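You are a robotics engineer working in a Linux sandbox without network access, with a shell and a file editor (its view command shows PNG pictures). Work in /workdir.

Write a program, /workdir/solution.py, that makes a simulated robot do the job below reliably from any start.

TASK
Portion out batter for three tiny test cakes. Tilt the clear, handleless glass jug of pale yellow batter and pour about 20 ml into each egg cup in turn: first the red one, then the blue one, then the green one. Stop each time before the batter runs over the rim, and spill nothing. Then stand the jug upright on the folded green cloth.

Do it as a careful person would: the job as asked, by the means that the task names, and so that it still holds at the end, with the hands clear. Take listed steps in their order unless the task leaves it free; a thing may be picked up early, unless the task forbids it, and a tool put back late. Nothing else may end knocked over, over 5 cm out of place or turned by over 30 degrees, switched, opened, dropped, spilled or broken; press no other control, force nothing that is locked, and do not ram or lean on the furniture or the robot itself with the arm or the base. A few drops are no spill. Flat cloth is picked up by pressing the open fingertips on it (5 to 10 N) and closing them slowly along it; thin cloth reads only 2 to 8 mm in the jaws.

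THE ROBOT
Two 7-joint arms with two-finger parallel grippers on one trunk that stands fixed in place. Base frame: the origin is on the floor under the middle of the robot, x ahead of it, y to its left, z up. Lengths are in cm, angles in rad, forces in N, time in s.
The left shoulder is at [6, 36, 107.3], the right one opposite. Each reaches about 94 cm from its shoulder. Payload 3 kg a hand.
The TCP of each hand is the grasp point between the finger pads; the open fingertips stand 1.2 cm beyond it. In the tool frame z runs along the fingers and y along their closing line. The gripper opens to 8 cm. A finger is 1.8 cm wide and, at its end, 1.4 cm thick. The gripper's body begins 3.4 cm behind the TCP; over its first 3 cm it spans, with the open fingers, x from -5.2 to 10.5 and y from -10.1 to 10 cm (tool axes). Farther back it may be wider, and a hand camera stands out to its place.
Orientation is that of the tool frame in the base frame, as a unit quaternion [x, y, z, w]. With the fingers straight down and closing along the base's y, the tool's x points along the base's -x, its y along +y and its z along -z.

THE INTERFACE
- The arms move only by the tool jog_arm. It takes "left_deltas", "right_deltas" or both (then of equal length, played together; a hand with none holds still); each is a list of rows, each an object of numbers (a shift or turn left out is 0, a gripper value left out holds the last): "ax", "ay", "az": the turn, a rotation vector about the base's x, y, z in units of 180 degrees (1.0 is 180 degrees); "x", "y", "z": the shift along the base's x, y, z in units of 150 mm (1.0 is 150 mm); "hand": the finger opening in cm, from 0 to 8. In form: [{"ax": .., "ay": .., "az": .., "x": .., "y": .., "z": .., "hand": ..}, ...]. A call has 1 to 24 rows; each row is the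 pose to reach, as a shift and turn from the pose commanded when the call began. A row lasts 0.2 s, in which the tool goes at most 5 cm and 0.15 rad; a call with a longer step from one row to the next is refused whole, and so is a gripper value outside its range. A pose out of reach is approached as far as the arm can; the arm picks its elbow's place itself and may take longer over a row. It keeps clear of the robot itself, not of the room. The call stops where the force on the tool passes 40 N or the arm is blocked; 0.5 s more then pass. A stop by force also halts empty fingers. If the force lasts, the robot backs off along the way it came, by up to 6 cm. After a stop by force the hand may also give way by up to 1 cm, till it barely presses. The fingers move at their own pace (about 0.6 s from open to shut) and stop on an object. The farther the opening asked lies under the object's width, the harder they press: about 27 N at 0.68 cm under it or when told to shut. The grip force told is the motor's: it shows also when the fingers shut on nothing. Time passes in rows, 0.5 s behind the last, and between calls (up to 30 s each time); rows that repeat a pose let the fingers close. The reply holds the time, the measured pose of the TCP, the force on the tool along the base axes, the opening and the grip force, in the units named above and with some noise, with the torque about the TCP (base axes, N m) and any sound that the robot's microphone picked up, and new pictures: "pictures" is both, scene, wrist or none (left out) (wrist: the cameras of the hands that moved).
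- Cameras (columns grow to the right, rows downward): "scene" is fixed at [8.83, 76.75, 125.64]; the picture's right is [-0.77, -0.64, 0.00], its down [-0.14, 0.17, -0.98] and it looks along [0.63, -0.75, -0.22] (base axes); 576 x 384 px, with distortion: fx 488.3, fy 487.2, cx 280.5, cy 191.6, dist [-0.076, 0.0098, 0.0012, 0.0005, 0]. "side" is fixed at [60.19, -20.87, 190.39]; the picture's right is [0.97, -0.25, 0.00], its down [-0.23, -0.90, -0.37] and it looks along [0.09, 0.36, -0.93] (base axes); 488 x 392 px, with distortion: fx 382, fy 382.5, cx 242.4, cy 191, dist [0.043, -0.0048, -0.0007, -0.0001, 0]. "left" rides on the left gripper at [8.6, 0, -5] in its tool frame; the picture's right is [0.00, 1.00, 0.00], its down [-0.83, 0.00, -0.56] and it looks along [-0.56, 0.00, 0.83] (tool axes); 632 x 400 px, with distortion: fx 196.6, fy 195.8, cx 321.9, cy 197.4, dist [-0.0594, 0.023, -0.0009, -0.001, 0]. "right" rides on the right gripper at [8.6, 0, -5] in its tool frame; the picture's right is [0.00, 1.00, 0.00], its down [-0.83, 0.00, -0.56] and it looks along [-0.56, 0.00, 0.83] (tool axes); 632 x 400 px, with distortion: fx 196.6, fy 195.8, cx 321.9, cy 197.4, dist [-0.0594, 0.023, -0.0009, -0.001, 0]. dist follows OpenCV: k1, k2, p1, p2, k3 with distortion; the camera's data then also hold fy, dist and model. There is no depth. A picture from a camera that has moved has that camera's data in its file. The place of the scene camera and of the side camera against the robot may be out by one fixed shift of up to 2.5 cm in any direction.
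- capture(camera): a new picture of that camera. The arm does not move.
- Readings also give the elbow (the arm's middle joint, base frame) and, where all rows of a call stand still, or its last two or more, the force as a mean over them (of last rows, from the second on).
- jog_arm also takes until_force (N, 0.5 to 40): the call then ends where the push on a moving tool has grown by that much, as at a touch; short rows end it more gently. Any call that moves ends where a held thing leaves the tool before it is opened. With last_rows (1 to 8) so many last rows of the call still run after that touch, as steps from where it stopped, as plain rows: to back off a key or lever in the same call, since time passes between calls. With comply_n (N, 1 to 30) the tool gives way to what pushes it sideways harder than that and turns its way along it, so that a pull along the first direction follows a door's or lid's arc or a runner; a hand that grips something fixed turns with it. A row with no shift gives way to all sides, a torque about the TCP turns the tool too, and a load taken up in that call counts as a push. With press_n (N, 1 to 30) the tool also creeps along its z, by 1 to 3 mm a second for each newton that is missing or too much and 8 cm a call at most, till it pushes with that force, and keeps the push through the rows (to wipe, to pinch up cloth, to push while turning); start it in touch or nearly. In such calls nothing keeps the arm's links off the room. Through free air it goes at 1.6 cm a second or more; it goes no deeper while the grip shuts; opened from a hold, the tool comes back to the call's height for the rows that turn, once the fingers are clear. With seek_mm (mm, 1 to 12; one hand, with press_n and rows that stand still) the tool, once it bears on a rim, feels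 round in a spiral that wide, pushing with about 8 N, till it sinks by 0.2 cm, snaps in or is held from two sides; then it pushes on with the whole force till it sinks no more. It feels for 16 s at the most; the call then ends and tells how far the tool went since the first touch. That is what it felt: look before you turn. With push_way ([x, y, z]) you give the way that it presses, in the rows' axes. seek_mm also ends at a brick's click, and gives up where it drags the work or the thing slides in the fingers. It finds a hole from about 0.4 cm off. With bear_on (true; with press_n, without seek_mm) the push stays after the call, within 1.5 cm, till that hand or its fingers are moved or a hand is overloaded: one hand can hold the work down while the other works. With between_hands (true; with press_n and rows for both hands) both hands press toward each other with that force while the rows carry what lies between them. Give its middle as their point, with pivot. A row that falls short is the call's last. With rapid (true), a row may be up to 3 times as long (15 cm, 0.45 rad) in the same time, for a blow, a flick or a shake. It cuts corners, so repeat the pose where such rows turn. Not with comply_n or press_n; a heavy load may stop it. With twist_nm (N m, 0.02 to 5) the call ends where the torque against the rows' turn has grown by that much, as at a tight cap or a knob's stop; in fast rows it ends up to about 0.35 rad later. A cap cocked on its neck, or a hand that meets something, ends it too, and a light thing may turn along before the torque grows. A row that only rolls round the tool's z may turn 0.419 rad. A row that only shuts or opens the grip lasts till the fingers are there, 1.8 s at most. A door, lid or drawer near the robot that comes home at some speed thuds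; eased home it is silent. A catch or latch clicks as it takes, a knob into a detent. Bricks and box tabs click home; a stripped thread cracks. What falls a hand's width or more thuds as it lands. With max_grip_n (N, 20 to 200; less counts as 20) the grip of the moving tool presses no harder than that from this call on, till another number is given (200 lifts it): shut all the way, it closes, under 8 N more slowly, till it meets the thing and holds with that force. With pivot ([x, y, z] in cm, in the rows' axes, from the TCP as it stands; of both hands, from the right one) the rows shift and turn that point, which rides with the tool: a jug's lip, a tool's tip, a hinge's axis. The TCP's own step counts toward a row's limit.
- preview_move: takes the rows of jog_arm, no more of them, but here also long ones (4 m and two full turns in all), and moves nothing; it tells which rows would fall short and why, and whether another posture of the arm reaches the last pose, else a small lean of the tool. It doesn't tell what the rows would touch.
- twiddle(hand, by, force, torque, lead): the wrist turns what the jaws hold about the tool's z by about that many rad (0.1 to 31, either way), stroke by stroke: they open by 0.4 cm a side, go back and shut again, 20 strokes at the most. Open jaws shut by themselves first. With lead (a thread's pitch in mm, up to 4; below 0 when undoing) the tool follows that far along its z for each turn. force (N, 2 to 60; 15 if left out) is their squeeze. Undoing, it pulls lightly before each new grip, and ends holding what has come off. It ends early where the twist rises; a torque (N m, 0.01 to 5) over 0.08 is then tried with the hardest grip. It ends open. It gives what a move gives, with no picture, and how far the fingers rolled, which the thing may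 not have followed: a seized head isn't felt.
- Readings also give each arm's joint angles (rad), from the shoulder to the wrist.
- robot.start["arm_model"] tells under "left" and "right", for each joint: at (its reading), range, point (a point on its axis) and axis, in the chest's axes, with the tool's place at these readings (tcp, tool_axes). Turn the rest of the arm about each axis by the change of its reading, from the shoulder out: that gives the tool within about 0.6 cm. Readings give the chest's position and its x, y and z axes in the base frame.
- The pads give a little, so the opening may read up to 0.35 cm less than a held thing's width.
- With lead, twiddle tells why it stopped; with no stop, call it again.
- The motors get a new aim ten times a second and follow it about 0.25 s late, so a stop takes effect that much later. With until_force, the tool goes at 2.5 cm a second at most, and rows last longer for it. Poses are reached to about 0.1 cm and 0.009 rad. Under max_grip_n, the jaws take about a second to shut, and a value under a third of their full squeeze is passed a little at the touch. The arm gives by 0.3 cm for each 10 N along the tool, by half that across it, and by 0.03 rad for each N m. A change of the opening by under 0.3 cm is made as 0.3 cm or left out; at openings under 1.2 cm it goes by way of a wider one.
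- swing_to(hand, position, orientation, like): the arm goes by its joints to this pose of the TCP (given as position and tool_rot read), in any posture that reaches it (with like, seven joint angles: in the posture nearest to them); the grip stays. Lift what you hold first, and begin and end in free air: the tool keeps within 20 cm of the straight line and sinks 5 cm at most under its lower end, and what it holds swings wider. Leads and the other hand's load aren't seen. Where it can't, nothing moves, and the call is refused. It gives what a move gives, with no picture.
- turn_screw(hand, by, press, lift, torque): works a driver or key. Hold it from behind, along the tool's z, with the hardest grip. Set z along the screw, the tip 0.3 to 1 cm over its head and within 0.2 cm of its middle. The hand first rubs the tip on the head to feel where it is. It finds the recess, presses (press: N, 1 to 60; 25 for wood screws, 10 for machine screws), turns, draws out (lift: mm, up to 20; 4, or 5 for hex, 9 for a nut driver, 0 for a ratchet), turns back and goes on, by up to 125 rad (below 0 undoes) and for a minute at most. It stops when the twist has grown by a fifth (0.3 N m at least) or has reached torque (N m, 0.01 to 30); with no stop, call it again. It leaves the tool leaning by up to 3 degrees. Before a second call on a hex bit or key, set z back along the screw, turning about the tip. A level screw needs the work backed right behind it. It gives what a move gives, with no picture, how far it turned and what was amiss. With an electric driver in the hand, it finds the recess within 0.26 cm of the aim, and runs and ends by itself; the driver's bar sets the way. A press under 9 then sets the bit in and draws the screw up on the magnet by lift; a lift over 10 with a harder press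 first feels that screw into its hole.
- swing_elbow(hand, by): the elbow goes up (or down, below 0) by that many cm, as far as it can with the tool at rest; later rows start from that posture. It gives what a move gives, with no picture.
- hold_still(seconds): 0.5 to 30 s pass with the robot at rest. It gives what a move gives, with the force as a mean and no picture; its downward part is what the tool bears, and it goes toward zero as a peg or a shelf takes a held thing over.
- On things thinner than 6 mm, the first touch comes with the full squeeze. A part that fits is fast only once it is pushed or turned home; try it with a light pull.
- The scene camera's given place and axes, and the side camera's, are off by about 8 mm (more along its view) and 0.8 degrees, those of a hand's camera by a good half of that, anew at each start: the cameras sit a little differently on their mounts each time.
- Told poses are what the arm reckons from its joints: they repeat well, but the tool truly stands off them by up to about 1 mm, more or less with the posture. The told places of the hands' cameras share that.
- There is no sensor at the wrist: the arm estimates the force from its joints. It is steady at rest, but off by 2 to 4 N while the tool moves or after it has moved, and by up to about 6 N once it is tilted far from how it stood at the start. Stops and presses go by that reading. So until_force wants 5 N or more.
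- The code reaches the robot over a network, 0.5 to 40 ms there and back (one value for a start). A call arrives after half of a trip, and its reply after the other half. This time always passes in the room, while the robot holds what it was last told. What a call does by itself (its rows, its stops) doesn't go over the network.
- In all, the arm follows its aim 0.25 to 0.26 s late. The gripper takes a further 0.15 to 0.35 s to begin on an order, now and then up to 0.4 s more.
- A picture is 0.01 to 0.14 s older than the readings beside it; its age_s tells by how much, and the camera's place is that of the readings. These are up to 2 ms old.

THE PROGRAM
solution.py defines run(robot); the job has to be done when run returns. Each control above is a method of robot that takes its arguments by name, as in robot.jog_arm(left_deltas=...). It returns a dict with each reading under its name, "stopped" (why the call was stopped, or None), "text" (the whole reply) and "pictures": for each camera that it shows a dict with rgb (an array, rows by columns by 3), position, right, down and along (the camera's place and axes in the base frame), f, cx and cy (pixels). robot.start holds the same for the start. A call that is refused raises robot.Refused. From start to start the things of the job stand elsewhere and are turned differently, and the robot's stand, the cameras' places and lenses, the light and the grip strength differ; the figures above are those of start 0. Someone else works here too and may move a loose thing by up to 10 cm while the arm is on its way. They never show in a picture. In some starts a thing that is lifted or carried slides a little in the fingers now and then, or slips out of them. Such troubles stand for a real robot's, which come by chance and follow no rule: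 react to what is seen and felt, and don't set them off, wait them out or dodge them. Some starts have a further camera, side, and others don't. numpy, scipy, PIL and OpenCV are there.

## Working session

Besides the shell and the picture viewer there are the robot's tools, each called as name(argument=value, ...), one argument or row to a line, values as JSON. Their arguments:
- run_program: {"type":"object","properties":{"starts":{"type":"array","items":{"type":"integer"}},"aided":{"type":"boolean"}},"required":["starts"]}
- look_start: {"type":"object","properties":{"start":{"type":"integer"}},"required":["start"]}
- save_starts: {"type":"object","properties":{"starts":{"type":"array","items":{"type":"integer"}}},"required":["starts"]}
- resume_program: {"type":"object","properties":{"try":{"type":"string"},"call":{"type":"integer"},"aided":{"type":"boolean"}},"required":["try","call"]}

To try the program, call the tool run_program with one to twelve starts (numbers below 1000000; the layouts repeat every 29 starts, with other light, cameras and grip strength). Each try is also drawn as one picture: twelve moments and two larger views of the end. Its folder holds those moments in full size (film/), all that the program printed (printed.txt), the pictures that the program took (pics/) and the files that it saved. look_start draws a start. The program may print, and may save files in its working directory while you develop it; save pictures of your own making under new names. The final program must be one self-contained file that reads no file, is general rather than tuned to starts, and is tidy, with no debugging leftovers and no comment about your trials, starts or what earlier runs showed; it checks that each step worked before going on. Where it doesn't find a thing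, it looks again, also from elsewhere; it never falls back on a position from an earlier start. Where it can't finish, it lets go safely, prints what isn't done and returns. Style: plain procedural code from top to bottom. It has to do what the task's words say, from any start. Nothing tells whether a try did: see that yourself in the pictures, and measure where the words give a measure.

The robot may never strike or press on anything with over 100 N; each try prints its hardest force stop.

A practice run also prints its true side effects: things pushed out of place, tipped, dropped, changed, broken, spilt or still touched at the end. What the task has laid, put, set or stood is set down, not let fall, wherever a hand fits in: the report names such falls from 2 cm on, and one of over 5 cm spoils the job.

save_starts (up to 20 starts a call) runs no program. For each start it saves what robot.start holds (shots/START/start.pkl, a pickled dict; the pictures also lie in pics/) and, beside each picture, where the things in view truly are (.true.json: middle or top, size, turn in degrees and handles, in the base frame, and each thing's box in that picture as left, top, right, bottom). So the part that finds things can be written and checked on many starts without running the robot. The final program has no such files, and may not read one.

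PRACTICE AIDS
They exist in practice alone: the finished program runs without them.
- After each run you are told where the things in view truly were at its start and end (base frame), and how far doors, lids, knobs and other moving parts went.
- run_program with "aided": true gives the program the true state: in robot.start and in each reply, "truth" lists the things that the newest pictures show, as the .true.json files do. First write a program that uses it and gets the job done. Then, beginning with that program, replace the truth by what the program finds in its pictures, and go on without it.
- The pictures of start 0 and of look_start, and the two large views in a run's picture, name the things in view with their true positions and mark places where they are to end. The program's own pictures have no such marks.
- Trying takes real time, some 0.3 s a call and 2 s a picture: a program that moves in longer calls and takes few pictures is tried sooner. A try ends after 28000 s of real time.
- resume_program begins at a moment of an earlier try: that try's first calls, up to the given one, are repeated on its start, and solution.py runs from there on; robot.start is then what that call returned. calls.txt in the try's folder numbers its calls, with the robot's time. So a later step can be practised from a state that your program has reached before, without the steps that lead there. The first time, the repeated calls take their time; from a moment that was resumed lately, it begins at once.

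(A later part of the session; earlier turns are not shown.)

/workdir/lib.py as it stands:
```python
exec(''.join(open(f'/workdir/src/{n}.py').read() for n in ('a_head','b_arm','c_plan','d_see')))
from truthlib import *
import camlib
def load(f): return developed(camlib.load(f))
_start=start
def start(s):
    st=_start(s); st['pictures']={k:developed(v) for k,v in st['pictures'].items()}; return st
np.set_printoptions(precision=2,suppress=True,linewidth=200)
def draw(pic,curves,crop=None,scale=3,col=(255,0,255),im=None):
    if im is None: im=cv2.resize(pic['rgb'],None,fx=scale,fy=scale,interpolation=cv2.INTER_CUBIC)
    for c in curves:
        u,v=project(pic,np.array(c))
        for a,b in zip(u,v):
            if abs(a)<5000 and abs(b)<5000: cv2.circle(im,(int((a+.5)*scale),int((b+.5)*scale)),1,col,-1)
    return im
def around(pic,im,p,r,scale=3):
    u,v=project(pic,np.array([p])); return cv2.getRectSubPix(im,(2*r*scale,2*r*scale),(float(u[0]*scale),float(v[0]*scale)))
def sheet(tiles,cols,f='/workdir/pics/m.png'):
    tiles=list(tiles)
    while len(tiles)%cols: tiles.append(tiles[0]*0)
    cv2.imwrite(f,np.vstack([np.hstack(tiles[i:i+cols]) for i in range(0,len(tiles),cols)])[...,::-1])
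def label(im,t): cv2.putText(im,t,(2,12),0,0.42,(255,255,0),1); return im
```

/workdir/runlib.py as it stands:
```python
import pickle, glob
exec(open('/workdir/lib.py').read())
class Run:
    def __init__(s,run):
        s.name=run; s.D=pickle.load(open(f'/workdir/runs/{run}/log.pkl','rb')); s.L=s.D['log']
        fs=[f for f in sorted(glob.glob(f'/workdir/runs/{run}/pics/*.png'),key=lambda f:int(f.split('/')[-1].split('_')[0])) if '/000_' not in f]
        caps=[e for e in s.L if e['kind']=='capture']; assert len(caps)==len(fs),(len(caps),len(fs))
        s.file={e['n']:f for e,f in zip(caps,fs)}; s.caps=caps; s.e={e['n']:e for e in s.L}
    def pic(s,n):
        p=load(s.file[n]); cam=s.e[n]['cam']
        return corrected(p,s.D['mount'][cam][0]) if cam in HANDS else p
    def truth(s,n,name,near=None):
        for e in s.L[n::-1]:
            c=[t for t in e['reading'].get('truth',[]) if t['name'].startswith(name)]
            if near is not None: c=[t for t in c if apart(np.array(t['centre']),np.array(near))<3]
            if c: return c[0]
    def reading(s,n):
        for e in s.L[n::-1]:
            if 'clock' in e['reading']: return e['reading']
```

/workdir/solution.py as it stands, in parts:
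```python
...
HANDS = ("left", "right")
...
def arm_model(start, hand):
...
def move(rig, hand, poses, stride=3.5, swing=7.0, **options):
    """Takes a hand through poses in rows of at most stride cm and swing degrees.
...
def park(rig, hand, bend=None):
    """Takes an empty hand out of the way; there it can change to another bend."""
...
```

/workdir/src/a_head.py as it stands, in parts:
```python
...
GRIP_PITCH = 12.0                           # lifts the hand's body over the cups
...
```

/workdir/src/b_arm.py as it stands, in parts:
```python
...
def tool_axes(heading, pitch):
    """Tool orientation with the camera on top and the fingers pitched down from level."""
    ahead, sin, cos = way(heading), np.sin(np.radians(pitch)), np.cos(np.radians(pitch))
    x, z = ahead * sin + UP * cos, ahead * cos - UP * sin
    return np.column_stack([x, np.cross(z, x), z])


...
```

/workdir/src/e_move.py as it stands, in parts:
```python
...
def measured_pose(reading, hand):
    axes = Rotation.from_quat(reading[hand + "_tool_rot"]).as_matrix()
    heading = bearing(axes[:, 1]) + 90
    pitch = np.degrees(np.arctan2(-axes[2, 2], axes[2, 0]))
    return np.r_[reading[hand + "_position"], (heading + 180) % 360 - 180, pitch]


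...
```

View /workdir/pics/m.png

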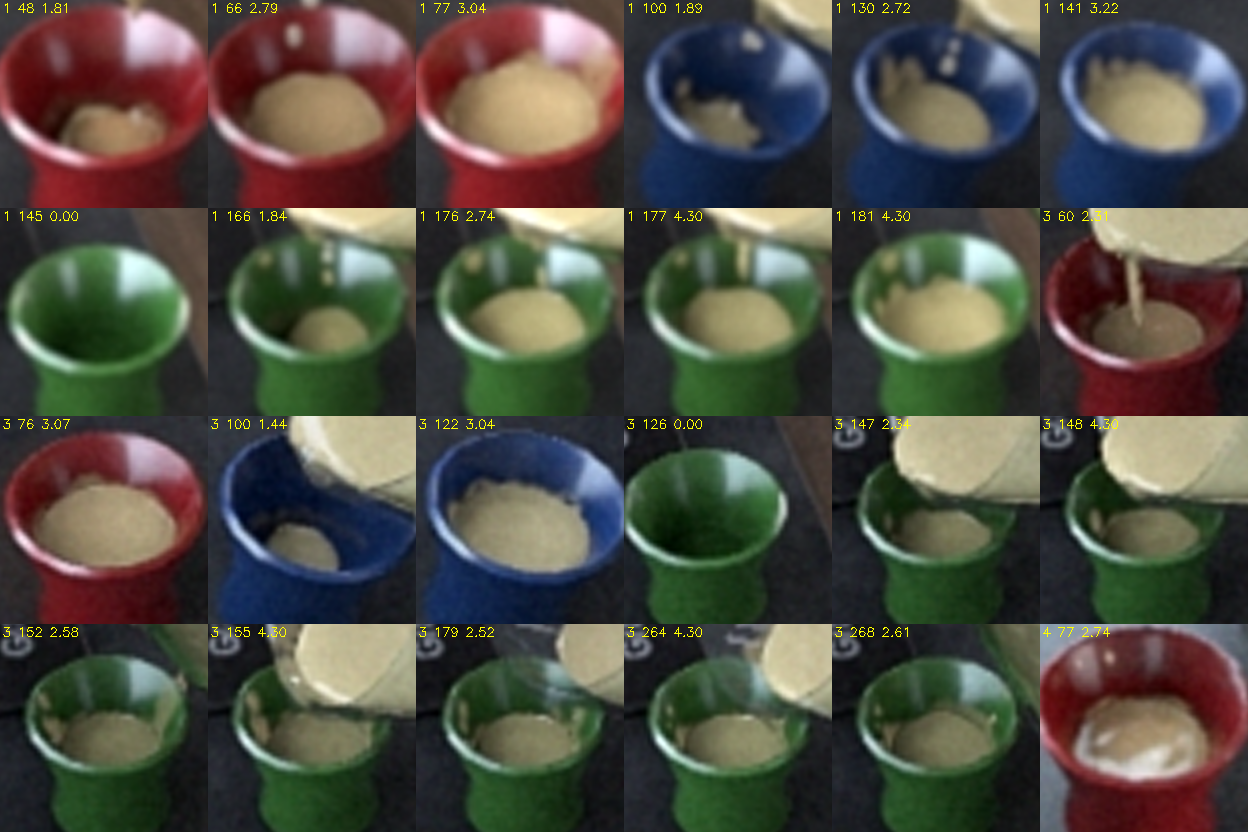

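```bash
cd /workdir; cat >> runlib.py <<'E'
exec(open('/workdir/src/e_move.py').read().split('def move')[0])
def inhand(R,n):
    e=R.e[n]; t=[t for t in e['reading'].get('truth',[]) if t['name'].startswith('jug')]
    if not t or not e['hold']: return None
    t=t[0]; r=R.reading(n); p=measured_pose(r,e['hold'][0]); ax=tool_axes(p[3],p[4]-GRIP_PITCH)
    return np.r_[ax.T@(np.array(t['centre'])-p[:3]),t['tilt']-(p[4]-GRIP_PITCH)],r[e['hold'][0]+'_width'],r[e['hold'][0]+'_grip_force'],p,r['clock']
E
python3 - <<'E'
exec(open('runlib.py').read())
R=Run('008_start3')
for e in R.L[:275]:
    if e['kind']=='capture': continue
    v=inhand(R,e['n'])
    if v and (e['n']%12==0 or 118<e['n']<129 or 170<e['n']<180 or e['n']>262): print(e['n'],*v, R.reading(e['n'])['right_wrist_force'],R.reading(e['n'])['right_wrist_torque'])
E
```

```text
24 [ 0.09 -0.02  0.97  0.3 ] 7.48 20.9 [61.93 -3.39 98.99 -2.68 71.7 ] 38.3 [-1.4, 0.1, -2.5] [-0.03, -0.26, 0.05]
36 [ 0.04 -0.02  0.92 -0.55] 7.48 20.4 [62.03 -3.4  98.99 -2.66 73.55] 43.1 [-1.2, 0.1, -3.4] [0.04, -0.23, -0.05]
48 [ 0.07 -0.06  0.98 -0.17] 7.48 21.1 [62.09 -3.44 99.04 -2.53 75.17] 47.8 [-1.6, -0.3, -3.3] [-0.02, -0.26, -0.02]
84 [0.1  0.02 0.91 0.27] 7.48 21.4 [ 75.82 -14.25  98.96  19.97  74.73] 81.1 [-1.8, 0.0, -2.7] [-0.02, -0.33, 0.0]
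96 [0.11 0.01 1.   0.2 ] 7.48 20.9 [ 75.9  -14.27  99.26  20.08  76.8 ] 86.0 [-1.1, -0.2, -4.1] [-0.04, -0.31, -0.06]
119 [ 0.08 -0.    0.99 -0.48] 7.48 20.8 [ 75.75 -14.4   99.1   19.75  70.48] 93.9 [-1.8, -0.1, -3.6] [0.11, -0.33, 0.0]
120 [ 0.08  0.03  0.97 -0.48] 7.48 21.2 [ 75.75 -14.37  99.09  19.75  70.48] 95.9 [-1.8, -0.1, -3.7] [0.12, -0.35, -0.01]
121 [ 0.12  0.05  0.94 -0.07] 7.48 21.5 [ 76.25 -14.15  99.34  19.74  40.07] 99.2 [-0.4, 0.4, -3.5] [0.02, -0.24, -0.03]
123 [ 0.07  0.06  0.98 -0.18] 7.48 20.6 [ 76.24 -14.15  99.3   19.75  40.18] 104.5 [-0.7, 0.3, -3.5] [0.1, -0.3, 0.0]
124 [-0.16 -0.04  1.27 -0.05] 7.5 21.1 [ 55.76 -27.2  105.24   3.43  40.05] 108.3 [-1.1, 0.9, -1.9] [0.15, -0.17, -0.07]
125 [-0.09 -0.04  1.3   0.05] 7.5 20.4 [ 55.8  -27.21 105.29   3.38  39.95] 113.4 [-1.2, 0.3, -3.9] [0.06, -0.37, 0.03]
127 [-0.1  -0.03  1.29  0.3 ] 7.5 21.5 [ 56.04 -27.36  99.07   3.34  71.7 ] 118.0 [-2.5, -0.5, -2.9] [0.2, -0.43, 0.05]
128 [-0.11  0.03  1.3   0.24] 7.5 20.5 [ 56.22 -27.4   99.11   3.33  75.76] 120.0 [-2.6, 1.0, -3.6] [-0.09, -0.49, -0.05]
132 [-0.12  0.01  1.32  0.44] 7.5 20.7 [ 56.24 -27.42  99.24   3.33  76.56] 121.5 [-1.0, -0.5, -3.5] [0.08, -0.27, 0.08]
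156 [-0.11  0.07  1.37  0.09] 7.5 20.9 [ 56.04 -27.37  99.11   3.24  68.91] 139.8 [-0.7, -0.6, -3.9] [0.11, -0.35, 0.06]
168 [-0.09 -0.03  1.32  0.15] 7.5 21.0 [ 56.14 -27.36  99.     3.34  72.85] 163.1 [-2.0, -0.1, -4.3] [0.11, -0.44, 0.04]
171 [-0.12  0.05  1.28  0.13] 7.5 20.9 [ 56.04 -27.29  99.21   3.3   65.87] 166.1 [-0.6, 0.7, -2.4] [0.01, -0.19, 0.09]
172 [-0.17  0.03  1.32 -0.05] 7.5 20.7 [ 56.62 -27.23  99.27   3.23  40.05] 170.3 [-2.3, 1.5, -2.4] [0.04, -0.33, 0.06]
173 [-0.09  0.    1.27 -0.05] 7.5 20.6 [ 56.62 -27.26  99.28   3.23  40.05] 174.8 [-2.6, -0.4, -4.5] [0.13, -0.55, 0.06]
174 [-0.09  0.01  1.27 -0.05] 7.5 21.2 [ 56.62 -27.25 105.28   3.23  40.05] 176.5 [-2.0, -1.3, -3.2] [0.29, -0.39, 0.14]
175 [-0.12  0.03  1.33 -0.04] 7.5 20.8 [ 56.58 -27.23 105.33   3.28  40.04] 180.8 [-1.5, -0.4, -1.9] [0.29, -0.29, 0.15]
177 [-0.86 -0.01  1.57 -3.28] 7.56 21.7 [ 56.01 -27.32  99.18   2.85  67.28] 185.5 [-0.9, -0.4, -4.9] [0.17, -0.45, 0.04]
178 [-0.83  0.02  1.58 -3.22] 7.56 21.1 [ 56.1  -27.39  99.08   2.92  71.22] 187.4 [-1.0, 0.3, -3.8] [0.03, -0.26, -0.05]
180 [-0.82  0.    1.57 -3.7 ] 7.56 21.0 [ 56.11 -27.4   99.07   2.98  71.7 ] 188.2 [-1.2, 0.5, -3.6] [-0.06, -0.25, -0.03]
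204 [-0.8  -0.04  1.6  -3.74] 7.56 21.0 [ 56.12 -27.44  98.99   2.89  72.74] 196.1 [-0.6, 0.1, -2.4] [0.06, -0.16, 0.27]
228 [-0.83 -0.02  1.62 -3.68] 7.56 20.5 [ 56.16 -27.42  99.02   3.    73.68] 203.9 [-1.1, -0.2, -3.7] [0.11, -0.34, 0.08]
252 [-0.87 -0.04  1.65 -4.14] 7.56 20.5 [ 56.2  -27.44  98.96   2.97  74.14] 211.7 [-1.4, 0.0, -3.3] [0.01, -0.36, 0.02]
265 [-0.87 -0.06  1.63 -3.86] 7.56 20.8 [ 56.11 -27.47  99.24   2.86  67.86] 216.2 [-1.6, -0.5, -4.6] [0.01, -0.39, 0.01]
266 [-0.88 -0.04  1.65 -3.86] 7.56 21.5 [ 56.1  -27.45  99.26   2.86  67.86] 218.2 [-2.0, -0.4, -3.9] [0.01, -0.4, -0.01]
267 [-0.84 -0.04  1.6  -4.05] 7.56 20.7 [ 56.59 -27.4   99.29   3.13  40.05] 221.3 [-1.9, -0.7, -3.9] [0.19, -0.5, 0.04]
269 [-0.88 -0.04  1.6  -4.05] 7.56 21.3 [ 56.61 -27.39  99.33   2.98  40.05] 225.8 [-1.4, -1.1, -3.3] [0.29, -0.29, 0.11]
270 [-1.11  0.04  1.8  -2.37] 7.58 20.9 [ 58.37  18.38 104.91   2.06  15.37] 231.2 [-2.0, -0.7, -2.6] [0.29, -0.24, 0.24]
271 [-1.06 -0.05  1.83  2.91] 7.58 20.9 [ 58.57  24.98 104.66   2.13  12.09] 232.6 [-1.5, -0.9, -3.3] [0.23, -0.17, 0.3]
274 [-1.01 -0.05  1.82  3.14] 7.58 20.8 [ 59.08  25.87 104.61   2.36  11.86] 234.0 [-1.7, 0.4, -2.4] [0.13, -0.16, 0.08]
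```

```bash
cd /workdir; python3 - <<'E'
exec(open('runlib.py').read())
T=[]
for r,ns in (('008_start3',[8,272]),('008_start4',[222,214]),('008_start0',[8,6])):
    R=Run(r)
    for n in ns: T.append(label(R.pic(n)['rgb'].copy(),f'{r} {n}'))
sheet(T,2)
E
```

```text
(no output)
```

View /workdir/pics/m.png

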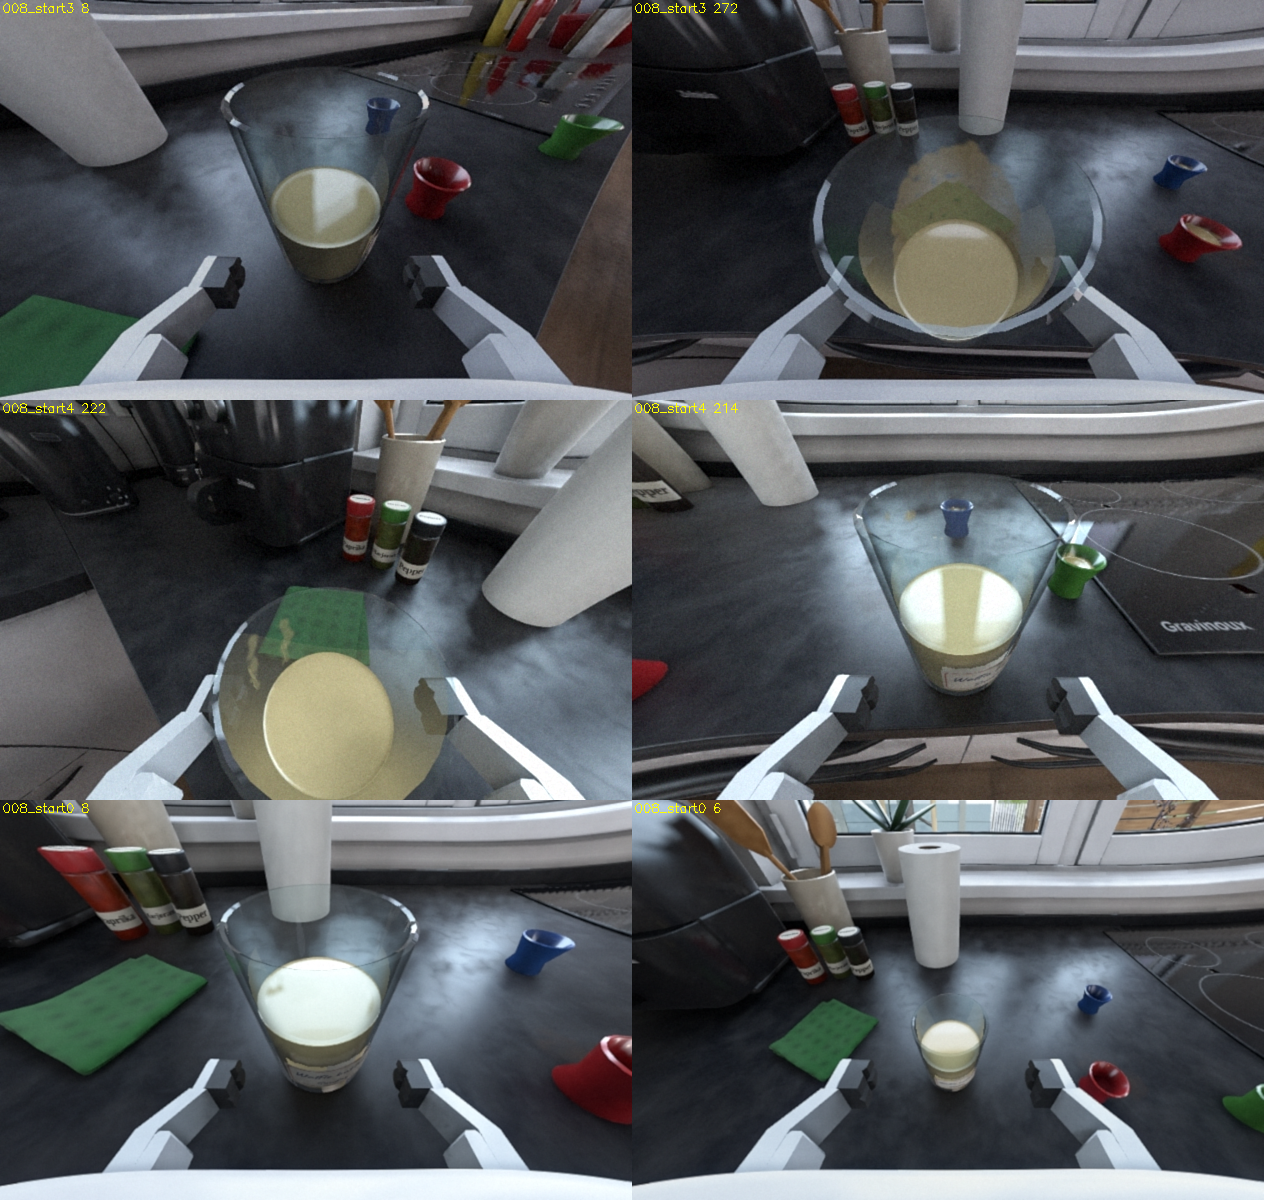

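```bash
cd /workdir; cat build.sh; cat src/[a-f]_*.py > solution.py; cat >> solution.py <<'E'

def run(robot):
    rig = {"robot": robot, "reading": robot.start, "things": {}, "pose": {}, "bend": {},
           "arms": {hand: arm_model(robot.start, hand) for hand in HANDS},
           "mount": {hand: (np.zeros(6), 0.6) for hand in HANDS},
           "hold": None, "level": None, "next tilt": None}
    park(rig,'left',-1); park(rig,'right',-1)
    for rb in (-1,1):
        park(rig,'right',rb)
        for pose in ([54.1,-5.3,110.4,7,12],[50,-12,110.4,7,12],[48,0,110.4,10,12]):
            ok=move(rig,'left',[np.array(pose,float)])
            print(rb,pose,ok,rig['pose']['left'].round(1)); 
            if not ok: print(rig['reading']['text'][:900])
            park(rig,'left')
E
```

```text
#!/bin/bash
cd /workdir; cat src/[a-f]_*.py > solution.py
[ "$1" = dev ] && cat src/z_dev.py >> solution.py
python3 -c "import ast;ast.parse(open('solution.py').read())"; wc -l solution.py
```

run_program(
  starts=[1],
  aided=true,
)

```text
start 1: the program ran to its end; ended at 57 s after 15 calls; force stops 0; side effects: none; picture: runs/009_start1/film.png
truly, at the start (base frame, cm): jug of waffle batter middle [71.2, -7.3, 97.0], turned -155.0 degrees; egg cup middle [62.9, -18.5, 93.1], turned 154.0 degrees; egg cup middle [83.5, -27.4, 93.1], turned 37.0 degrees; egg cup middle [61.7, -37.2, 93.1], turned -160.0 degrees; folded cleaning cloth middle [78.2, 41.3, 91.8], turned 78.0 degrees; hob power key middle [64.4, -58.0, 91.6], slid to -0.0 (shut 0.0, open 0.2)
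truly, at the end (base frame, cm): jug of waffle batter middle [71.2, -7.3, 97.0], turned -155.0 degrees; egg cup middle [62.9, -18.5, 93.1], turned 154.0 degrees; egg cup middle [83.5, -27.4, 93.1], turned 37.0 degrees; egg cup middle [61.7, -37.2, 93.1], turned -160.0 degrees; folded cleaning cloth middle [78.2, 41.3, 91.8], turned 78.0 degrees; air fryer timer dial middle [83.3, 54.5, 112.9], turned to 0.0 degrees (shut 0.0, open 270.0); hob power key middle [64.4, -58.0, 91.6], slid to -0.0 (shut 0.0, open 0.2); hob minus key middle [64.4, -62.0, 91.6], slid to -0.0 (shut 0.0, open 0.2); air fryer temperature dial middle [83.3, 63.5, 112.9], turned to 0.0 degrees (shut 0.0, open 270.0); hob plus key middle [64.4, -66.0, 91.6], slid to -0.0 (shut 0.0, open 0.2); hob one zone key middle [64.4, -72.0, 91.6], slid to -0.0 (shut 0.0, open 0.2)
truly, parts that move: hob power key slides from 0 (shut) to 2 (open) mm: -0 at the start, -0 to -0 on the way, -0 at the end; air fryer timer dial turns from 0 (shut) to 270 (open) degrees: 0 at the start, 0 to 0 on the way, 0 at the end; air fryer temperature dial turns from 0 (shut) to 270 (open) degrees: 0 at the start, 0 to 0 on the way, 0 at the end; hob minus key slides from 0 (shut) to 2 (open) mm: -0 at the start, -0 to -0 on the way, -0 at the end; hob plus key slides from 0 (shut) to 2 (open) mm: -0 at the start, -0 to -0 on the way, -0 at the end; hob one zone key slides from 0 (shut) to 2 (open) mm: -0 at the start, -0 to -0 on the way, -0 at the end; top tableware drawer slides from 0 (shut) to 450 (open) mm: 0 at the start, 0 to 0 on the way, 0 at the end
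-1 [54.1, -5.3, 110.4, 7, 12] True [ 54.1  -5.3 110.4   7.   12. ]
-1 [50, -12, 110.4, 7, 12] True [ 50.  -12.  110.4   7.   12. ]
-1 [48, 0, 110.4, 10, 12] True [ 48.    0.  110.4  10.   12. ]
1 [54.1, -5.3, 110.4, 7, 12] True [ 54.1  -5.3 110.4   7.   12. ]
1 [50, -12, 110.4, 7, 12] True [ 50.  -12.  110.4   7.   12. ]
1 [48, 0, 110.4, 10, 12] True [ 48.    0.  110.4  10.   12. ]
```

```bash
cd /workdir; cat src/[a-f]_*.py > solution.py; cat >> solution.py <<'E'

def run(robot):
    rig = {"robot": robot, "reading": robot.start, "things": {}, "pose": {}, "bend": {}, "hold": None}
    print({k:v for k,v in robot.start.items() if k.startswith('right')})
    rig['pose']['left']=measured_pose(robot.start,'left')
    for i in range(2):
        ok=move(rig,'left',[np.array([54.25,-5.1,110.4,6.4,12])])
        print(ok,rig['pose']['left'].round(1)); print(rig['reading']['text'][:1200])
E
sed -n 186,193p runs/008_start1/calls.txt; head -3 runs/008_start1/calls.txt
```

```text
186 152.3 s jog_arm
187 153.9 s jog_arm
188 156.0 s jog_arm
189 161.2 s swing_to
190 164.9 s jog_arm
191 167.9 s jog_arm
192 170.8 s jog_arm
1 0.1 s capture
2 0.4 s capture
3 3.3 s swing_to
```

resume_program(
  try="008_start1",
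  call=190,
)

```text
start 1: the program ran to its end; ended at 169 s after 2 calls; force stops 0; side effects: none; picture: runs/010_start1/film.png
truly, at the start (base frame, cm): jug of waffle batter middle [71.2, -7.3, 97.0], turned -155.0 degrees; egg cup middle [62.9, -18.5, 93.1], turned 154.0 degrees; egg cup middle [83.5, -27.4, 93.1], turned 37.0 degrees; egg cup middle [61.7, -37.2, 93.1], turned -160.0 degrees; folded cleaning cloth middle [78.2, 41.3, 91.8], turned 78.0 degrees; hob power key middle [64.4, -58.0, 91.6], slid to -0.0 (shut 0.0, open 0.2)
truly, at the end (base frame, cm): jug of waffle batter middle [63.8, -4.0, 97.0], turned -139.0 degrees; egg cup middle [62.9, -18.5, 93.1], turned 154.0 degrees; egg cup middle [83.5, -27.4, 93.1], turned 37.0 degrees; egg cup middle [61.7, -37.2, 93.1], turned -160.0 degrees; folded cleaning cloth middle [78.2, 41.3, 91.8], turned 78.0 degrees; hob power key middle [64.4, -58.0, 91.6], slid to -0.0 (shut 0.0, open 0.2); hob minus key middle [64.4, -62.0, 91.6], slid to -0.0 (shut 0.0, open 0.2); hob plus key middle [64.4, -66.0, 91.6], slid to -0.0 (shut 0.0, open 0.2); top tableware drawer middle [81.8, 6.9, 77.4], slid to 0.0 (shut 0.0, open 45.0); hob one zone key middle [64.4, -72.0, 91.6], slid to -0.0 (shut 0.0, open 0.2)
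truly, parts that move: hob power key slides from 0 (shut) to 2 (open) mm: -0 at the start, -0 to -0 on the way, -0 at the end; air fryer timer dial turns from 0 (shut) to 270 (open) degrees: 0 at the start, 0 to 0 on the way, 0 at the end; air fryer temperature dial turns from 0 (shut) to 270 (open) degrees: 0 at the start, 0 to 0 on the way, 0 at the end; hob minus key slides from 0 (shut) to 2 (open) mm: -0 at the start, -0 to -0 on the way, -0 at the end; hob plus key slides from 0 (shut) to 2 (open) mm: -0 at the start, -0 to -0 on the way, -0 at the end; hob one zone key slides from 0 (shut) to 2 (open) mm: -0 at the start, -0 to -0 on the way, -0 at the end; top tableware drawer slides from 0 (shut) to 450 (open) mm: 0 at the start, 0 to 0 on the way, 0 at the end; top hob drawer slides from 0 (shut) to 450 (open) mm: 0 at the start, 0 to 0 on the way, 0 at the end
{'right_position': [53.89, -39.99, 121.02], 'right_tool_rot': [0.753, -0.325, 0.526, 0.225], 'right_wrist_force': [-1.5, -1.7, -3.5], 'right_wrist_torque': [0.05, -0.27, 0.13], 'right_width': 7.99, 'right_grip_force': 0.0, 'right_joint angles': [-1.199, -1.267, 1.187, 2.62, 0.777, 0.286, -2.803], 'right_elbow': [2.5, -6.0, 119.69], "right joints allow a turn about the tool's z of": [5.061, -2.269]}
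False [ 54.2   2.1 112.   13.   13.2]
clock: 168.0
left_position: [54.2, 2.11, 112.05]
left_tool_rot: [0.779, 0.087, 0.617, -0.072]
left_wrist_force: [-0.2, -0.3, 0.6]
left_wrist_torque: [-0.18, -0.13, 0.54]
left_width: 7.99
left_grip_force: 0.0
left_joint angles: [0.319, -0.051, 0.511, 2.283, -1.689, 1.011, -0.927]
left_elbow: [10.01, 30.39, 139.21]
left hand out of reach, approached as far as the arm can: row 12 (row 12: the arm would meet the other arm; short by 0.8 cm and 0.017 rad)
right_position: [53.92, -39.99, 121.05]
right_tool_rot: [0.753, -0.326, 0.526, 0.225]
right_wrist_force: [-1.6, -2.3, -3.0]
right_wrist_torque: [0.11, -0.24, 0.02]
right_width: 7.99
right_grip_force: 0.0
right_joint angles: [-1.201, -1.269, 1.187, 2.618, 0.775, 0.288, -2.8]
right_elbow: [2.6, -5.98, 119.71]
left joints allow a turn about the tool's z of: [2.618, -2.967]
chest position: [-0.0, 0.01, 107.3]
chest axes: [[1.0, -0.0001, 0.0], [0.0001, 1.0, -0.0001], [0.0, 0.0001, 1.0]]
False [ 54.2   2.1 112.1  12.9  13.2]
clock: 168.7
left_position: [54.21, 2.12, 112.06]
left_tool_rot: [0.779, 0.087, 0.617, -0.071]
left_wrist_force: [0.1, -0.4, 0.4]
left_wrist_torque: [-0.19, -0.15, 0.58]
left_width: 7.99
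left_grip_force: 0.0
left_joint angles: [0.319, -0.052, 0.51, 2.283, -1.689, 1.011, -0.927]
left_elbow: [10.01, 30.39, 139.21]
left hand out of reach, approached as far as the arm can: row 1 (row 1: the arm would meet the other arm; short by 2.5 cm and 0.035 rad)
right_position: [53.92, -39.98, 121.05]
right_tool_rot: [0.753, -0.326, 0.526, 0.225]
right_wrist_force: [-1.6, -2.4, -2.9]
right_wrist_torque: [0.11, -0.23, 0.02]
right_width: 7.99
right_grip_force: 0.0
right_joint angles: [-1.201, -1.269, 1.187, 2.618, 0.775, 0.29, -2.8]
right_elbow: [2.6, -5.98, 119.71]
left joints allow a turn about the tool's z of: [2.618, -2.967]
chest position: [-0.0, 0.01, 107.3]
chest axes: [[1.0, 0.0, 0.0], [0.0, 1.0, 0.0], [0.0, 0.0, 1.0]]
```

```bash
cd /workdir; python3 - <<'E'
exec(open('runlib.py').read())
for run in ('008_start1','008_start3','008_start4'):
    R=Run(run); last={h:np.zeros(7) for h in HANDS}
    for e in R.L:
        r=e['reading']
        if 'clock' not in r: continue
        for h in HANDS:
            j=np.array(r[h+'_joint angles'])
            if abs(j-last[h]).max()>0.3 and (h=='right' or abs(j[2])>0.5): print(run[-1],e['n'],e['kind'][:3],h[0],measured_pose(r,h).round(0),j,r[h+'_elbow']); last[h]=j
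E
```

```text
1 0 sta r [  57.  -36.  129. -180.   90.] [ 0.04 -0.14 -0.03  1.68 -0.01  1.6   0.01] [9.6, -36.1, 139.8]
1 4 swi r [ 54. -40. 121. -47.  20.] [ 0.08 -0.54  0.04  2.53 -1.45  0.85 -1.3 ] [-3.11, -36.39, 138.7]
1 5 jog r [ 62.  -3. 110. -27.  12.] [ 0.35  0.23  0.47  2.02 -1.65  1.28 -0.95] [18.3, -27.6, 136.41]
1 10 jog r [ 70.  -7.  97. -27.  12.] [ 0.34  0.56  0.34  1.88 -1.87  1.24 -0.77] [27.01, -25.5, 130.1]
1 14 jog r [ 56. -19. 105.   3.  40.] [-0.01 -0.17  0.2   2.46 -1.78  0.09 -1.24] [8.49, -34.4, 139.81]
1 17 jog r [ 56. -19.  99.   3.  59.] [ 0.13 -0.08  0.14  2.56 -0.7   0.15 -2.25] [11.61, -34.22, 139.4]
1 30 jog r [ 56. -19.  99.   3.  65.] [ 0.21 -0.07  0.1   2.53 -0.38  0.27 -2.53] [11.51, -34.0, 139.39]
1 76 jog r [ 56. -19.  99.   3.  40.] [ 0.03 -0.03  0.22  2.41 -2.14  0.18 -0.85] [13.01, -33.99, 139.1]
1 79 jog r [ 77. -30. 105.  16.  40.] [-0.75  0.48  0.77  1.98 -1.05 -0.02 -2.55] [24.5, -45.39, 132.52]
1 82 jog r [ 77. -29.  99.  16.  62.] [-0.82  0.66  0.98  1.87 -0.83  0.5  -2.83] [26.6, -48.1, 129.51]
1 140 jog r [ 77. -29.  99.  16.  40.] [-0.31  0.53  0.25  1.85 -1.38 -0.21 -2.1 ] [28.31, -41.12, 130.58]
1 143 jog r [ 55. -38. 105.   0.  40.] [-0.12 -0.25 -0.03  2.82 -0.37 -0.31 -2.89] [6.11, -36.31, 140.02]
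1 146 jog r [ 55. -37.  99.   0.  63.] [ 0.47 -0.21 -0.57  2.69 -0.36  0.17 -2.92] [8.11, -39.92, 139.7]
1 180 jog r [ 55. -37.  99.   0.  40.] [-0.42 -0.04  0.34  2.83 -0.13 -0.52 -3.06] [13.0, -36.09, 139.21]
1 183 jog r [ 63.  -4. 105. -12.  12.] [-1.2  -1.47  1.74  2.15  1.12  0.02 -2.68] [2.19, -3.6, 109.2]
1 188 jog r [ 57.  -3.  97. -12.  12.] [-1.03 -1.6   1.85  2.28  0.99  0.02 -2.35] [-3.31, -4.8, 104.21]
1 190 jog r [ 54. -40. 121. -47.  20.] [-1.2  -1.27  1.19  2.62  0.78  0.29 -2.8 ] [2.5, -6.0, 119.7]
1 191 jog l [ 54.   2. 112.  13.  13.] [ 0.32 -0.05  0.51  2.28 -1.69  1.01 -0.93] [9.99, 30.4, 139.19]
3 0 sta r [  60.  -32.  125. -180.   90.] [ 0.04 -0.05  0.03  1.66  0.    1.53  0.07] [12.62, -35.51, 139.29]
3 4 swi r [ 54. -40. 121. -47.  20.] [ 0.06 -0.54  0.06  2.54 -1.45  0.85 -1.3 ] [-3.1, -36.1, 138.71]
3 5 jog r [ 64.  13. 110. -38.  12.] [ 0.68  0.79  0.47  1.22 -1.64  1.72 -1.16] [25.21, -15.82, 124.41]
3 14 jog r [ 62.  -3. 105.  -3.  40.] [ 0.01  0.16  0.56  2.11 -1.42  0.52 -1.38] [18.0, -31.51, 137.3]
3 17 jog r [62. -3. 99. -3. 67.] [-0.12  0.34  0.71  2.02 -0.76  0.65 -2.  ] [22.9, -32.68, 135.01]
3 75 jog r [62. -3. 99. -3. 40.] [ 0.04  0.29  0.54  2.09 -1.62  0.55 -1.21] [21.6, -31.19, 135.6]
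3 78 jog r [ 75. -14. 105.  20.  40.] [-0.31  0.46  0.55  1.87 -1.22  0.04 -2.2 ] [26.6, -38.0, 132.6]
3 81 jog r [ 76. -14.  99.  20.  70.] [-0.43  0.68  0.87  1.68 -0.71  0.73 -2.78] [30.41, -40.2, 128.59]
3 121 jog r [ 76. -14.  99.  20.  40.] [-0.02  0.54  0.19  1.76 -1.53 -0.08 -1.82] [29.3, -34.9, 130.19]
3 124 jog r [ 56. -27. 105.   3.  40.] [-0.13 -0.18  0.16  2.41 -2.27 -0.06 -0.87] [8.49, -35.01, 139.81]
3 127 jog r [ 56. -27.  99.   3.  72.] [ 0.43 -0.12 -0.26  2.54 -0.17  0.4  -2.89] [10.71, -36.21, 139.62]
3 151 jog r [ 57. -27.  99.   3.  40.] [ 0.04 -0.05  0.07  2.38 -2.66  0.07 -0.45] [12.7, -35.19, 139.3]
3 153 jog r [ 56. -27.  99.   3.  72.] [ 0.39 -0.12 -0.23  2.54 -0.16  0.4  -2.9 ] [10.7, -36.12, 139.59]
3 158 jog r [ 57. -27.  99.   3.  40.] [-0.01 -0.04  0.12  2.38 -2.66  0.07 -0.45] [12.8, -35.11, 139.21]
3 160 jog r [ 56. -27.  99.   3.  70.] [ 0.36 -0.12 -0.2   2.56 -0.17  0.36 -2.89] [10.5, -36.01, 139.62]
3 165 jog r [ 57. -27.  99.   3.  40.] [-0.05 -0.04  0.15  2.38 -2.67  0.07 -0.44] [12.84, -35.11, 139.19]
3 167 jog r [ 56. -27.  99.   3.  69.] [ 0.34 -0.12 -0.18  2.57 -0.17  0.33 -2.89] [10.4, -36.0, 139.69]
3 172 jog r [ 57. -27.  99.   3.  40.] [ 1.46 -0.38 -1.39  2.5  -2.23  0.32 -1.17] [12.9, -47.21, 137.2]
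3 174 jog r [ 57. -27. 105.   3.  40.] [ 1.12 -0.4  -1.06  2.52 -1.89  0.26 -1.49] [8.8, -46.9, 138.0]
3 177 jog r [ 56. -27.  99.   3.  67.] [ 1.41 -0.38 -1.29  2.52 -0.91  0.47 -2.35] [12.29, -46.61, 137.5]
3 267 jog r [ 57. -27.  99.   3.  40.] [ 1.32 -0.19 -1.25  2.45 -2.35  0.18 -0.91] [12.7, -41.19, 138.8]
3 270 jog r [ 58.  18. 105.   2.  15.] [ 1.37  0.54 -0.53  1.72 -1.58  0.7  -0.94] [14.51, -15.0, 130.8]
3 307 jog r [ 64. -16.  99. -23.  12.] [ 1.29  0.35 -0.8   2.23 -1.89  0.83 -0.53] [16.2, -22.19, 135.1]
3 311 jog r [ 54. -40. 121. -47.  20.] [ 1.07 -0.76 -0.7   2.54 -1.74  1.4  -1.31] [2.4, -53.8, 134.5]
4 0 sta r [  52.  -20.  119. -180.   90.] [ 0.17 -0.25  0.14  2.02  0.04  1.36  0.3 ] [5.99, -34.8, 139.9]
4 4 swi r [ 54. -40. 121.  37.  20.] [-0.21 -0.54 -0.07  2.54  1.44  0.84  1.3 ] [-3.09, -34.6, 138.62]
4 5 jog r [ 73.  -9. 110.  95.  12.] [0.04 0.55 0.08 1.53 1.36 1.43 1.08] [29.4, -34.21, 130.1]
4 18 jog r [ 62.  -3. 105.  88.  40.] [0.29 0.21 0.1  1.99 1.1  0.88 1.26] [19.7, -31.02, 136.49]
4 21 jog r [61. -3. 99. 88. 60.] [0.43 0.28 0.03 1.99 0.69 0.74 1.57] [20.92, -28.89, 135.49]
4 76 jog r [61. -3. 99. 88. 40.] [0.29 0.29 0.13 2.02 1.19 0.81 1.14] [22.01, -30.21, 135.17]
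4 79 jog r [ 82. -28. 105.  71.  40.] [ 0.03  0.62 -0.12  1.37  1.04  1.13  1.37] [31.1, -36.23, 128.21]
4 82 jog r [ 82. -28.  99.  71.  63.] [ 0.2   0.68 -0.26  1.35  0.69  1.06  1.58] [32.0, -32.71, 126.69]
4 134 jog r [ 82. -27.  99.  71.  40.] [ 0.02  0.67 -0.07  1.44  1.07  1.05  1.28] [32.0, -36.09, 127.0]
4 137 jog r [ 67. -39. 105.  55.  40.] [-0.05  0.13 -0.16  2.1   1.15  0.91  1.21] [17.98, -37.88, 137.6]
4 138 jog l [ 65. -23.  98. -60.  24.] [ 0.42  0.92  0.64  1.22  1.96 -0.03  0.65] [30.59, 19.69, 121.39]
4 140 jog r [ 67. -39.  99.  55.  65.] [ 0.08  0.2  -0.2   2.09  0.65  0.75  1.6 ] [20.2, -36.49, 136.69]
4 200 jog r [ 67. -38.  99.  56.  40.] [-0.06  0.21 -0.13  2.13  1.25  0.86  1.09] [20.51, -37.89, 136.51]
4 203 jog r [ 63. -21. 105.  47.  12.] [0.1  0.   0.03 2.39 2.15 0.84 0.62] [14.3, -34.99, 138.89]
4 210 jog r [ 54. -40. 121.  37.  20.] [-0.13 -0.55 -0.13  2.54  1.41  0.8   1.31] [-3.49, -35.83, 138.6]
4 211 jog l [ 54. -19. 110.  -3.  12.] [ 0.51  0.41  0.6   1.82 -1.89  1.12 -1.03] [20.28, 22.71, 133.51]
```

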